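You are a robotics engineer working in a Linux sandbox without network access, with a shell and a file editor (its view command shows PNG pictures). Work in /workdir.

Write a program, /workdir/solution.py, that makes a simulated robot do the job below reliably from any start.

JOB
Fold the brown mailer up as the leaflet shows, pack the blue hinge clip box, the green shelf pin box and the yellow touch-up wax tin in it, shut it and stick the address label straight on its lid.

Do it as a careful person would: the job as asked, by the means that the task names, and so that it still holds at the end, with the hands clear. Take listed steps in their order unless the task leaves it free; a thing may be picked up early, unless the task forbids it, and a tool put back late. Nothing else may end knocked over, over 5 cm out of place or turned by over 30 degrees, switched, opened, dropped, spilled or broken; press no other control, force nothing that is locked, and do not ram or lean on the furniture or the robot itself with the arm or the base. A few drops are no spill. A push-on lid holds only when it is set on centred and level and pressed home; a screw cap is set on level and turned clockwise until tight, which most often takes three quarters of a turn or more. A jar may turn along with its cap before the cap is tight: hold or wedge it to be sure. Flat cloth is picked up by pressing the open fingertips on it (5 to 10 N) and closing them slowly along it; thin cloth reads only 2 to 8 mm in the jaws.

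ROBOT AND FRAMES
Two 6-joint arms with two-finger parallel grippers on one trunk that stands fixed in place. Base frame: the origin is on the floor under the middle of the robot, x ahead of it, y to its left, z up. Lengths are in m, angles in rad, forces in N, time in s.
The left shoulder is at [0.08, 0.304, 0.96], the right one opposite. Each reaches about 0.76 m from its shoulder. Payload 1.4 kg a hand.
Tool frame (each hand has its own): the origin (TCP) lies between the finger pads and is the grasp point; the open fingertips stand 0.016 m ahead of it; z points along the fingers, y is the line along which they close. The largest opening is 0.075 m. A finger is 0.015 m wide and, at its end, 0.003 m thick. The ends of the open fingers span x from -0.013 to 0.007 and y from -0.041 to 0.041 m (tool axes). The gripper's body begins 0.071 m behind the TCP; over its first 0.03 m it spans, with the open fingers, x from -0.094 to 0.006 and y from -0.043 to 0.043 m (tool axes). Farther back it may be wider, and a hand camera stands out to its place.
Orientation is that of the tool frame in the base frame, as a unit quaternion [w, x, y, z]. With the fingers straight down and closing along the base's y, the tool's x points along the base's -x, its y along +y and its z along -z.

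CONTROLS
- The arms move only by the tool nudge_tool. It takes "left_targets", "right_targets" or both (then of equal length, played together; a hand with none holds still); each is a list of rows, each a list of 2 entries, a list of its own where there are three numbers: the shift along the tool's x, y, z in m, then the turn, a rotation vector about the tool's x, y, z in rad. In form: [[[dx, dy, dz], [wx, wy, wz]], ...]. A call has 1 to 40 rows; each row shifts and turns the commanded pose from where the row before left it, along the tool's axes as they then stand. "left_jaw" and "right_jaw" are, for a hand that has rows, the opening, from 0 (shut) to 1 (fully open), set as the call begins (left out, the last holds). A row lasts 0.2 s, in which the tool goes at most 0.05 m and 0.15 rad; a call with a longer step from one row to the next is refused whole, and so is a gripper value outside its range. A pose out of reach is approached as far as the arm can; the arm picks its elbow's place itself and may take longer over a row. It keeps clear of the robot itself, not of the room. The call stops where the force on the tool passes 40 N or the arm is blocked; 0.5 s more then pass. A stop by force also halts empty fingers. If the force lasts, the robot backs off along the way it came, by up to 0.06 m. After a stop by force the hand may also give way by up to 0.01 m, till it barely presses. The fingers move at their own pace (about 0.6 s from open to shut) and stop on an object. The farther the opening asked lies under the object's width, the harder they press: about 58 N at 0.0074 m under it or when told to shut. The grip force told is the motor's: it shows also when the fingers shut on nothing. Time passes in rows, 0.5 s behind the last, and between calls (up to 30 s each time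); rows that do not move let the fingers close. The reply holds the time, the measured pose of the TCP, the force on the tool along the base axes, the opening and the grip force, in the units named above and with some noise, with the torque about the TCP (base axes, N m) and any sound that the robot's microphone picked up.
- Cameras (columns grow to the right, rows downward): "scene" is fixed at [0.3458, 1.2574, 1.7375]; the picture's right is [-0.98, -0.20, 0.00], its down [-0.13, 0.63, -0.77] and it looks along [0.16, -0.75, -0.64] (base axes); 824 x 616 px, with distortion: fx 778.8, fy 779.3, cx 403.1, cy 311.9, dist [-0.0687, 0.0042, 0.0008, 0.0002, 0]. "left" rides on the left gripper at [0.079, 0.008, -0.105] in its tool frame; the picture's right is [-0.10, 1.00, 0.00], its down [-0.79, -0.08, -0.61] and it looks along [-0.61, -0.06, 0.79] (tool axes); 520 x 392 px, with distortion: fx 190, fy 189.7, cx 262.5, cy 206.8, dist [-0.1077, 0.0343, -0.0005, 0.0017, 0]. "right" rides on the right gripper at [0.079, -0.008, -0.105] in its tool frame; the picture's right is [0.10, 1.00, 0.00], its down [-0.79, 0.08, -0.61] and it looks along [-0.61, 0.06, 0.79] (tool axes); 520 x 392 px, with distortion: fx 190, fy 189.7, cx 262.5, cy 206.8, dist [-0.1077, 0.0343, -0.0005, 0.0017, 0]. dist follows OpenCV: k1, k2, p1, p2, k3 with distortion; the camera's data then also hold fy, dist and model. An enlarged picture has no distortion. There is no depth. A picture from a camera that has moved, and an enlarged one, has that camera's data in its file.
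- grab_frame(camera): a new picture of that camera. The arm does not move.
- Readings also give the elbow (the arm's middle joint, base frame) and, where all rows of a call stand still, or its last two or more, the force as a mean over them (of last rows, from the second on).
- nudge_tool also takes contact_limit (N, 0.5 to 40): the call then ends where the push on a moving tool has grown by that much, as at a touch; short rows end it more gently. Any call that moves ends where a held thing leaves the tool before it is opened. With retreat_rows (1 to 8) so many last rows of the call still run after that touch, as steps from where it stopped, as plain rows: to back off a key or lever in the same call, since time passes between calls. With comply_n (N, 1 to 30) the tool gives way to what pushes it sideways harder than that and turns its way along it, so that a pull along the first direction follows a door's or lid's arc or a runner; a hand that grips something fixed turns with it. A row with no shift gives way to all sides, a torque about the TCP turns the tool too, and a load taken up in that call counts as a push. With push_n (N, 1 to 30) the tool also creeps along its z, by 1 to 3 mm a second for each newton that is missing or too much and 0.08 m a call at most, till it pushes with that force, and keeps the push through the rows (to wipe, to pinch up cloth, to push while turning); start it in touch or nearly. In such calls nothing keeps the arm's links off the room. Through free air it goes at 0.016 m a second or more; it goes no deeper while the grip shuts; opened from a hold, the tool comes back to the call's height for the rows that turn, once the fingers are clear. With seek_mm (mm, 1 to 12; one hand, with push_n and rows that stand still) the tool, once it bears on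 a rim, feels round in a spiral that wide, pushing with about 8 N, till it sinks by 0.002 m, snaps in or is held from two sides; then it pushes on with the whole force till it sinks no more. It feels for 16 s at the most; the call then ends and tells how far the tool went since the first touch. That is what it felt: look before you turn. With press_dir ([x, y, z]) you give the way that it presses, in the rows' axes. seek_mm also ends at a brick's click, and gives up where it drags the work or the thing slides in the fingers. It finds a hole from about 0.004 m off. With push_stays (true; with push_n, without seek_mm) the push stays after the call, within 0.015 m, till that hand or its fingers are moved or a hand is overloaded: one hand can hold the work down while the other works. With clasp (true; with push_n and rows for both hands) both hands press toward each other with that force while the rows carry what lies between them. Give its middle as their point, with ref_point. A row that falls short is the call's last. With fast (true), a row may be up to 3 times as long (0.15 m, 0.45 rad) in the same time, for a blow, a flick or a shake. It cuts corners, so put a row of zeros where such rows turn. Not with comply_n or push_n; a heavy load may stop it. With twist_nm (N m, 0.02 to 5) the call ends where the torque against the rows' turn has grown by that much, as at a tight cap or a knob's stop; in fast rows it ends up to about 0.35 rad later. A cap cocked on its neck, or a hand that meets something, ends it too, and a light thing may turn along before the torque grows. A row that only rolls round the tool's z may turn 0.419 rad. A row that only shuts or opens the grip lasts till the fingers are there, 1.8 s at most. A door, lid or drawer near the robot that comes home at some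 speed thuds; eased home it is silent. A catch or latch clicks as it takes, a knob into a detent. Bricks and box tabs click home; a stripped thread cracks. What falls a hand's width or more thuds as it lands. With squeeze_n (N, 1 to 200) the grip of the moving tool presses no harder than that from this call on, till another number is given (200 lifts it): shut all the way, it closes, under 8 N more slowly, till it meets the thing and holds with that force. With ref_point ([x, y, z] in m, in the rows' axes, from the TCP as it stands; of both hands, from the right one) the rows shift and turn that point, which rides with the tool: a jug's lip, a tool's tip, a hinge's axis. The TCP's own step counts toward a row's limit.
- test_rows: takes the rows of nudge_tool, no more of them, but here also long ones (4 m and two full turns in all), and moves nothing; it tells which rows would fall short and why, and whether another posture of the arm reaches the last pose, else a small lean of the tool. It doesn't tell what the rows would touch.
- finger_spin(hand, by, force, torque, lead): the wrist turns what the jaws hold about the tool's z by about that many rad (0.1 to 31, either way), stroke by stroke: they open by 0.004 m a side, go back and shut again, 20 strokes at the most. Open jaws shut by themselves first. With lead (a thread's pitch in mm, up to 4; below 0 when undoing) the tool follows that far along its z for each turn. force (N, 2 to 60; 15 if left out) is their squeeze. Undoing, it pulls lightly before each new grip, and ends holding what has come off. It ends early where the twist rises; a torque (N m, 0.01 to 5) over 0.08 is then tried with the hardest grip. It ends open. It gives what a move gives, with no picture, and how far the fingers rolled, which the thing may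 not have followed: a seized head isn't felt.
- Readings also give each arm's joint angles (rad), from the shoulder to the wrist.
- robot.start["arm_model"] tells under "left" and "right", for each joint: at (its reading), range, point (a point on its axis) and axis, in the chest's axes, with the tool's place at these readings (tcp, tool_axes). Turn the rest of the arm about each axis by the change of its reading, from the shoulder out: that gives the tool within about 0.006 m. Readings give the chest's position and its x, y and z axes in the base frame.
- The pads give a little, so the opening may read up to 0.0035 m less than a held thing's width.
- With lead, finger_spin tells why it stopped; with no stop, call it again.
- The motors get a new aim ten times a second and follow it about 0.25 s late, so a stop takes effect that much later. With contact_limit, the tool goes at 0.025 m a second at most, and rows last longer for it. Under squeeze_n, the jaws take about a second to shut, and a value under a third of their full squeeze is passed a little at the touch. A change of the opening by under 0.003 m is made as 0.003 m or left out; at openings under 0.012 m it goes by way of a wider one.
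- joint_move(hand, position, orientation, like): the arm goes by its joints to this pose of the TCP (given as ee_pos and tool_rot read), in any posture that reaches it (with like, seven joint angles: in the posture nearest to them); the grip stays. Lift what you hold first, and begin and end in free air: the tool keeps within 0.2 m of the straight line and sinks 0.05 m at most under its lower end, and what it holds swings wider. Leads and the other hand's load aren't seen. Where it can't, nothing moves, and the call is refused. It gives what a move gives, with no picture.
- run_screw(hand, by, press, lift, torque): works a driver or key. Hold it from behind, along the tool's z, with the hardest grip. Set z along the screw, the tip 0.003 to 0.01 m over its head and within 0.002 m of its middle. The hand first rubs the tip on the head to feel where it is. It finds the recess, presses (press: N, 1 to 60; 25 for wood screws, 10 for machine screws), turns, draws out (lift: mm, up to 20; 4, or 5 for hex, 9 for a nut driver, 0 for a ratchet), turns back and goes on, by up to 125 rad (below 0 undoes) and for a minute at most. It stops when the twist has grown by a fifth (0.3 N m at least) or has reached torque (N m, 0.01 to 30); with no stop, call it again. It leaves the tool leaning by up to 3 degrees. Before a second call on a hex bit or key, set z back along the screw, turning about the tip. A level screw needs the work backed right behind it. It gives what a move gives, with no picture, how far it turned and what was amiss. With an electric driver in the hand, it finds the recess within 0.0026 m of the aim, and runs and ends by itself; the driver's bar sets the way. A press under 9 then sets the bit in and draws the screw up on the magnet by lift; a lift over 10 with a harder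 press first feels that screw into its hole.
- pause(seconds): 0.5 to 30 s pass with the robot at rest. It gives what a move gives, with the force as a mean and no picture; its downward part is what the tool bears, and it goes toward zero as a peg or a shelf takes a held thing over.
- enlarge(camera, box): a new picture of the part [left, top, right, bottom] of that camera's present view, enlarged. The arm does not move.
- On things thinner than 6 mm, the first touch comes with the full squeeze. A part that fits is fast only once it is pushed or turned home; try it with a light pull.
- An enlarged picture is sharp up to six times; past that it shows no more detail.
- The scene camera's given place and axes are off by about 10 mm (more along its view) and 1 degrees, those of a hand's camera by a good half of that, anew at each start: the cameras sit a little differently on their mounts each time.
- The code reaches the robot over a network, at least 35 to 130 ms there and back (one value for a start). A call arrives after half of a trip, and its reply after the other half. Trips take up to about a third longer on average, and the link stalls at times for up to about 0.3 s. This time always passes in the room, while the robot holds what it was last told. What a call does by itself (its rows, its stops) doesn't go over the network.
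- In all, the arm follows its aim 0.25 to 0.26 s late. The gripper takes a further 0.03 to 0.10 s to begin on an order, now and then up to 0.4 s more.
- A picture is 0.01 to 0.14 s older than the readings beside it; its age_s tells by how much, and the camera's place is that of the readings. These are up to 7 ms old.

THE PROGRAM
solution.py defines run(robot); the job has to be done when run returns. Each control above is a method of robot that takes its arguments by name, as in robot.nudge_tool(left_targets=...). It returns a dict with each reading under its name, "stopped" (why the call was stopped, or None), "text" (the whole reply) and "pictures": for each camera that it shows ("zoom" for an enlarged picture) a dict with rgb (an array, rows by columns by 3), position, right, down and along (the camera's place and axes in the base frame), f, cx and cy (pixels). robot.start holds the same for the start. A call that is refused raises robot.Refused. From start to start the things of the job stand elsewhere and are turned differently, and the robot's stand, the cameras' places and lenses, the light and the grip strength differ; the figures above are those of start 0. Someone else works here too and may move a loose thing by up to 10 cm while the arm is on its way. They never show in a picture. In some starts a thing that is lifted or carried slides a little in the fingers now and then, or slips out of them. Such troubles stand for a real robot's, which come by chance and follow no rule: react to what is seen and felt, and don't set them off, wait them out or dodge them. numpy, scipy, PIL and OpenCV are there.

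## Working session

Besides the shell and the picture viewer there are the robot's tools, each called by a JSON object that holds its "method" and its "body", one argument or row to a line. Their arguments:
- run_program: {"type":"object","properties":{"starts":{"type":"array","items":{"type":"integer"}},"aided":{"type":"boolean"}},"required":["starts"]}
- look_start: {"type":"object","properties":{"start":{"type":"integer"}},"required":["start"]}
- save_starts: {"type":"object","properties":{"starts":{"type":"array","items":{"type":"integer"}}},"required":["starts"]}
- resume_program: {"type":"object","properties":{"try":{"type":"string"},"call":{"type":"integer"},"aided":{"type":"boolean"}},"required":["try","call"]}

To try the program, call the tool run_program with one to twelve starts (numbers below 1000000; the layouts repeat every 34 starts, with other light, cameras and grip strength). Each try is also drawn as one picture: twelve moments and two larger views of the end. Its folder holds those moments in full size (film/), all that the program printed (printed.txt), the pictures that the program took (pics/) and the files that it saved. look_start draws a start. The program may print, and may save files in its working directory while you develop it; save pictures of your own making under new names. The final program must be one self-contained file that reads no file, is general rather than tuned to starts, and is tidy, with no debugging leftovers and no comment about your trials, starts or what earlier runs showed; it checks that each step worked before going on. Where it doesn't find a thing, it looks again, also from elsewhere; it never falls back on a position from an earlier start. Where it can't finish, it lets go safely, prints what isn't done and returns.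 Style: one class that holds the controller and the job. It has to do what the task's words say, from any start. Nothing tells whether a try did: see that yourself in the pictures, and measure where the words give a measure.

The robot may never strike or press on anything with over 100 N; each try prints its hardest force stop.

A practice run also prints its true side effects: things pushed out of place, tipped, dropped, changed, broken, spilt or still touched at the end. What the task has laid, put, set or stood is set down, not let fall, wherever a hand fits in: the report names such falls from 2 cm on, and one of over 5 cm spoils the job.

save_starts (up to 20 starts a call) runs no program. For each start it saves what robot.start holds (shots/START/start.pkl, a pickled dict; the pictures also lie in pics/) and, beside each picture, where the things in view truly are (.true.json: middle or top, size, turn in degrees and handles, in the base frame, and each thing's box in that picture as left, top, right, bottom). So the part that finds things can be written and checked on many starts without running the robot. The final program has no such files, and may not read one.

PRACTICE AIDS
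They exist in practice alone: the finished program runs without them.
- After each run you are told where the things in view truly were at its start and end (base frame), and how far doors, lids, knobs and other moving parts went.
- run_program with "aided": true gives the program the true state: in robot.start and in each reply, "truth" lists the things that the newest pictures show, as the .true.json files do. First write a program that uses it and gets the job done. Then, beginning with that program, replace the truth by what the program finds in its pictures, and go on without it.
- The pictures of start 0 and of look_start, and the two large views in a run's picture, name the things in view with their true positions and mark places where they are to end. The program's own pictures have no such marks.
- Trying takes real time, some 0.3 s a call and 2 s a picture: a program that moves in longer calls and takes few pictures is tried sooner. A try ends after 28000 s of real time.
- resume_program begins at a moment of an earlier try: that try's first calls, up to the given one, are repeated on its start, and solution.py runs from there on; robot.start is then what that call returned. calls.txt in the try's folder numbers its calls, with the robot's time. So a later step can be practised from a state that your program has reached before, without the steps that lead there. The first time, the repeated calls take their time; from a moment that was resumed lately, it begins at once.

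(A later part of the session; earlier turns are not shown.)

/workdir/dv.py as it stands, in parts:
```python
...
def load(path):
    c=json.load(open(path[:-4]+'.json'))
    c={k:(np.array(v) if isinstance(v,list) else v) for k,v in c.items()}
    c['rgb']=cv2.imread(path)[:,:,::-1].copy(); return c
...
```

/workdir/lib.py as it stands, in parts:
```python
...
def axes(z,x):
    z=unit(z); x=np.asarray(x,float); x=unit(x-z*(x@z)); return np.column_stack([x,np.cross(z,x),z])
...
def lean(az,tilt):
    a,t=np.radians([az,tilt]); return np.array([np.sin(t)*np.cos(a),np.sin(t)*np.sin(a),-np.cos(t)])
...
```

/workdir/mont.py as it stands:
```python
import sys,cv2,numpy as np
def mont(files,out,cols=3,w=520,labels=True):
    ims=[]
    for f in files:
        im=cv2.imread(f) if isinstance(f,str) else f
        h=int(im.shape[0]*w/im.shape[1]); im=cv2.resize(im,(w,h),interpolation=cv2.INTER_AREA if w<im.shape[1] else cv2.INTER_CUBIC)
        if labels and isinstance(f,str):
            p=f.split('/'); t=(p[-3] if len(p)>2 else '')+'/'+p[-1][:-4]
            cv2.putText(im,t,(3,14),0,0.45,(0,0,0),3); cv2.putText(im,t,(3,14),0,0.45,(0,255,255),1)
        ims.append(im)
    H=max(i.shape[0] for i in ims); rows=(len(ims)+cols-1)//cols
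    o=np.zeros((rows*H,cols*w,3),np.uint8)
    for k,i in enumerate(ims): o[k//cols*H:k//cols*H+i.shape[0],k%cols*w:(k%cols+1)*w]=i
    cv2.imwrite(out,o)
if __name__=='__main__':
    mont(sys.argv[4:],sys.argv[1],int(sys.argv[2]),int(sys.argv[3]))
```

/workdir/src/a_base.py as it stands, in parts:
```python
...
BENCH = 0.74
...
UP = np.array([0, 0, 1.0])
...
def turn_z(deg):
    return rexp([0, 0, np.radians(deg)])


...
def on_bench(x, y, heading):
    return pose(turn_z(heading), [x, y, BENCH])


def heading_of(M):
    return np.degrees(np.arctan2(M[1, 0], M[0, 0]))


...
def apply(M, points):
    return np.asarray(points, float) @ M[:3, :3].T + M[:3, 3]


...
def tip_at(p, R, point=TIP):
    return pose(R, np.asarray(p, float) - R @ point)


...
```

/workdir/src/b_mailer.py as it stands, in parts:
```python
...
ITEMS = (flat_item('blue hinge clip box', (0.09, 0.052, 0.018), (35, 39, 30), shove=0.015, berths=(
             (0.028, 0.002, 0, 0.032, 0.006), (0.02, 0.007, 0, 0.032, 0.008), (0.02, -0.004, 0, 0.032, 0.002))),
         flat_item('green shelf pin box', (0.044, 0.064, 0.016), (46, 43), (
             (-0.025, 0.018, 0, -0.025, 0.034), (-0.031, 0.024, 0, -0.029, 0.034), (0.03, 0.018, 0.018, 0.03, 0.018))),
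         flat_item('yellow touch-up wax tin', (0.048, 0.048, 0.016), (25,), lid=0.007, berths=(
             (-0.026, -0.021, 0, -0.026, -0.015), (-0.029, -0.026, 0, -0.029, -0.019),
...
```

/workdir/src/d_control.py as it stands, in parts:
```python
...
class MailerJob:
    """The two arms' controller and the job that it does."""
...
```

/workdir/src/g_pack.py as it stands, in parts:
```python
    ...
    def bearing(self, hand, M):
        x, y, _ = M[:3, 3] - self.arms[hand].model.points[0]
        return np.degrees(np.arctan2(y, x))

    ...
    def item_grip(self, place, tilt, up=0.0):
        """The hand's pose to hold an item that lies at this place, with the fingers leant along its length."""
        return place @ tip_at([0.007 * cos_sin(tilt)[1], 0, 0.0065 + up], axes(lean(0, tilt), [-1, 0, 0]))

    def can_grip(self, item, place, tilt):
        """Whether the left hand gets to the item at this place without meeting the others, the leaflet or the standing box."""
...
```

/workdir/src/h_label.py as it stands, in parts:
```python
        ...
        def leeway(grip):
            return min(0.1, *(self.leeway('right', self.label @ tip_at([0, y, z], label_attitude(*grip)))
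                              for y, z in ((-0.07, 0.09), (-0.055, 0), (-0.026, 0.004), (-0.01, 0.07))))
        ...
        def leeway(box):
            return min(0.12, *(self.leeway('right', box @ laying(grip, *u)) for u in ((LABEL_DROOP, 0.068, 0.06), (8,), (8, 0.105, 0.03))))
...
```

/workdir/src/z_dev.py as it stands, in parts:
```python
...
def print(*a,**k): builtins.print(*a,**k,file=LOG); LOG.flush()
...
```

{"method": "resume_program", "body": {
  "try": "086_start8",
  "call": 537,
  "aided": true
}}

```text
start 8: the program ran to its end; ended at 975 s after 20 calls; force stops 0; side effects: none; picture: runs/091_start8/film.png
truly, at the start (base frame, m): brown mailer middle [0.434, 0.033, 0.741], turned -84.0 degrees; blue hinge clip box middle [0.5, 0.41, 0.749], turned -137.0 degrees; brown mailer inside top [0.438, 0.034, 0.743], turned -84.0 degrees; green shelf pin box middle [0.577, 0.298, 0.748], turned -100.0 degrees; yellow touch-up wax tin middle [0.675, 0.327, 0.748], turned -100.0 degrees; address label middle [0.487, -0.321, 0.815], turned -54.0 degrees; brown mailer right front ear middle [0.362, -0.093, 0.741], turned to -0.0 degrees (shut 90.0, open 0.0); brown mailer front wall middle [0.35, 0.025, 0.741], turned to -0.0 degrees (shut 90.0, open 0.0); brown mailer left inner wall middle [0.415, 0.226, 0.741], turned to 0.0 degrees (shut 90.0, open 0.0); brown mailer left wall top middle [0.418, 0.194, 0.741], turned to 0.0 degrees (shut 90.0, open 0.0); brown mailer left front ear middle [0.339, 0.144, 0.741], turned to -0.0 degrees (shut 90.0, open 0.0); brown mailer left outer wall middle [0.422, 0.161, 0.741], turned to -0.0 degrees (shut 90.0, open 0.0); brown mailer right outer wall middle [0.446, -0.094, 0.741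], turned to -0.0 degrees (shut 90.0, open 0.0); brown mailer right wall top middle [0.449, -0.127, 0.741], turned to 0.0 degrees (shut 90.0, open 0.0); brown mailer right inner wall middle [0.452, -0.159, 0.741], turned to 0.0 degrees (shut 90.0, open 0.0); brown mailer left back ear middle [0.506, 0.16, 0.741], turned to 0.0 degrees (shut 90.0, open 0.0)
truly, at the end (base frame, m): address label middle [0.487, -0.321, 0.815], turned -54.0 degrees; brown mailer right wall top middle [0.434, -0.104, 0.801], turned to 78.4 degrees (shut 90.0, open 0.0); brown mailer left wall top middle [0.427, 0.086, 0.801], turned to 81.8 degrees (shut 90.0, open 0.0); label feeder middle [0.522, -0.296, 0.777], turned -54.0 degrees; brown mailer left outer wall middle [0.427, 0.09, 0.771], turned to 89.6 degrees (shut 90.0, open 0.0); brown mailer right outer wall middle [0.434, -0.107, 0.771], turned to 89.6 degrees (shut 90.0, open 0.0); brown mailer right inner wall middle [0.434, -0.1, 0.773], turned to 100.8 degrees (shut 90.0, open 0.0); brown mailer left lid wing middle [0.428, 0.078, 0.777], turned to 91.1 degrees (shut 90.0, open 0.0); brown mailer left inner wall middle [0.427, 0.083, 0.772], turned to 97.4 degrees (shut 90.0, open 0.0); brown mailer right lid wing middle [0.434, -0.093, 0.777], turned to 95.8 degrees (shut 90.0, open 0.0); brown mailer lid middle [0.431, -0.009, 0.798], turned to 91.5 degrees (shut 90.0, open 0.0); brown mailer front wall middle [0.375, -0.011, 0.771], turned to 89.4 degrees (shut 90.0, open 0.0); brown mailer back wall middle [0.485, -0.007, 0.771], turned to 91.0 degrees (shut 90.0, open 0.0)
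truly, parts that move: brown mailer right front ear turns from 90 (shut) to 0 (open) degrees: -0 at the start, -34.6 to 172 on the way, 89.5 at the end; brown mailer front wall turns from 90 (shut) to 0 (open) degrees: -0 at the start, -0.2 to 148.4 on the way, 89.4 at the end; brown mailer left inner wall turns from 90 (shut) to 0 (open) degrees: 0 at the start, 0 to 110.7 on the way, 97.4 at the end; brown mailer left wall top turns from 90 (shut) to 0 (open) degrees: 0 at the start, -0.6 to 91.6 on the way, 81.8 at the end; brown mailer left front ear turns from 90 (shut) to 0 (open) degrees: -0 at the start, -34.7 to 172 on the way, 89.5 at the end; brown mailer left outer wall turns from 90 (shut) to 0 (open) degrees: -0 at the start, -0 to 90.4 on the way, 89.6 at the end; brown mailer right outer wall turns from 90 (shut) to 0 (open) degrees: -0 at the start, -0 to 91.7 on the way, 89.6 at the end; brown mailer right wall top turns from 90 (shut) to 0 (open) degrees: 0 at the start, 0 to 80.7 on the way, 78.4 at the end
ok 557
```

```bash
cd /workdir && cat runs/091_start8/log.txt | cut -c1-200; sed -n '/== sides/,$p' runs/086_start18/log.txt | grep -v '  off' | tail -22 | cut -c1-170; grep -n yellow runs/086_start18/log.txt | head -5 | cut -c1-120
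```

```text
541 sink 3.2 1 w0.0503 g0.1 r tip[27 34 157] err[2 -3 1] F[-0 1 -4] f6 lid=8 tf=111 dbox[-4 -5 -0]
542 sink 2.7 3 w0.0363 g0.0 r tip[26 20 147] err[1 -0 3] F[-0 -0 -3] f6 lid=11 tf=119 dbox[-4 -5 -0]
543 sink 3.4 3 w0.0363 g0.6 r tip[26 19 147] err[1 -1 2] F[0 -0 -3] f5  dbox[-4 -5 -0]
544 moved 3.8 1.8 [2 1] w0.0365 g1.7 r tip[26 3 135] err[1 0 3] F[0 -0 -4] f6 lid=24 tf=121 dbox[-4 -5 -0]
545 moved 4.1 1.8 [1 4] w0.0365 g1.8 r tip[26 -8 119] err[1 2 4] F[-1 2 -5] f5 lid=36 tf=124 dbox[-4 -4 -0]
546 moved 4.3 1.8 [-0 8] w0.0398 g1.3 r tip[27 -16 105] err[2 5 6] F[-1 3 -6] f5 lid=46 dbox[-4 -4 1]
547 moved 4.3 2.6 [-5 6] w0.04 g2.8 r tip[28 -21 84] err[3 7 3] F[1 0 -2] f6 lid=61 dbox[-4 -2 1]
548 over r tip[27 -26 78] err[2 -0 -1] F[0 -2 -1] f5 lid=71 tf=108 dbox[-4 -0 1]
549 in r tip[26 -33 79] err[1 5 0] F[0 -2 -0] f3 tf=103 dbox[-4 -0 1]
551 down r tip[31 -44 58] err[6 -1 -1] F[-1 -0 -14] f17 lid=92 tf=88 dbox[0 -6 -0]
557 recog 0.74 n505 lid:88 tf:88 |  dbox[-4 -4 0]
411 yellow true [679 478 748] -63 tilt0 err [-9 21] 56 inbox [-424 231 8] 28 
413 yellow true [722 415 748] -67 tilt0 err [-14 34] 75 inbox [-362 275 8] 24 
416 yellow true [722 415 748] -67 tilt0 err [-6 19] 88 inbox [-362 275 8] 24 
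417 yellow true [722 415 748] -67 tilt0 err [-6 19] 52 inbox [-362 275 8] 24 
423 yellow true [722 415 748] -67 tilt0 err [-9 21] 82 inbox [-362 275 8] 24 
Traceback (most recent call last):
  File "solution.py", line 2316, in attempt
    try: f()
         ~^^
  File "solution.py", line 2238, in work
    self.pack(item)
    ~~~~~~~~~^^^^^^
  File "solution.py", line 2156, in pack
    self.set_aside(item)
    ~~~~~~~~~~~~~~^^^^^^
  File "solution.py", line 1917, in set_aside
    self.draw(item)
    ~~~~~~~~~^^^^^^
  File "solution.py", line 1912, in draw
    raise Unfinished(f'the {item.name} is out of reach')
<run_path>.Unfinished: the yellow touch-up wax tin is out of reach

5:29 yellow true [679 478 748] -63 tilt0 err [-11 17] 65 inbox [-327 287 8] 17 
153:409 yellow true [679 478 748] -63 tilt0 err [-9 16] 29 inbox [-424 231 8] 28 
154:411 yellow true [679 478 748] -63 tilt0 err [-9 21] 56 inbox [-424 231 8] 28 
155:413 yellow true [722 415 748] -67 tilt0 err [-14 34] 75 inbox [-362 275 8] 24 
156:416 yellow true [722 415 748] -67 tilt0 err [-6 19] 88 inbox [-362 275 8] 24 
```

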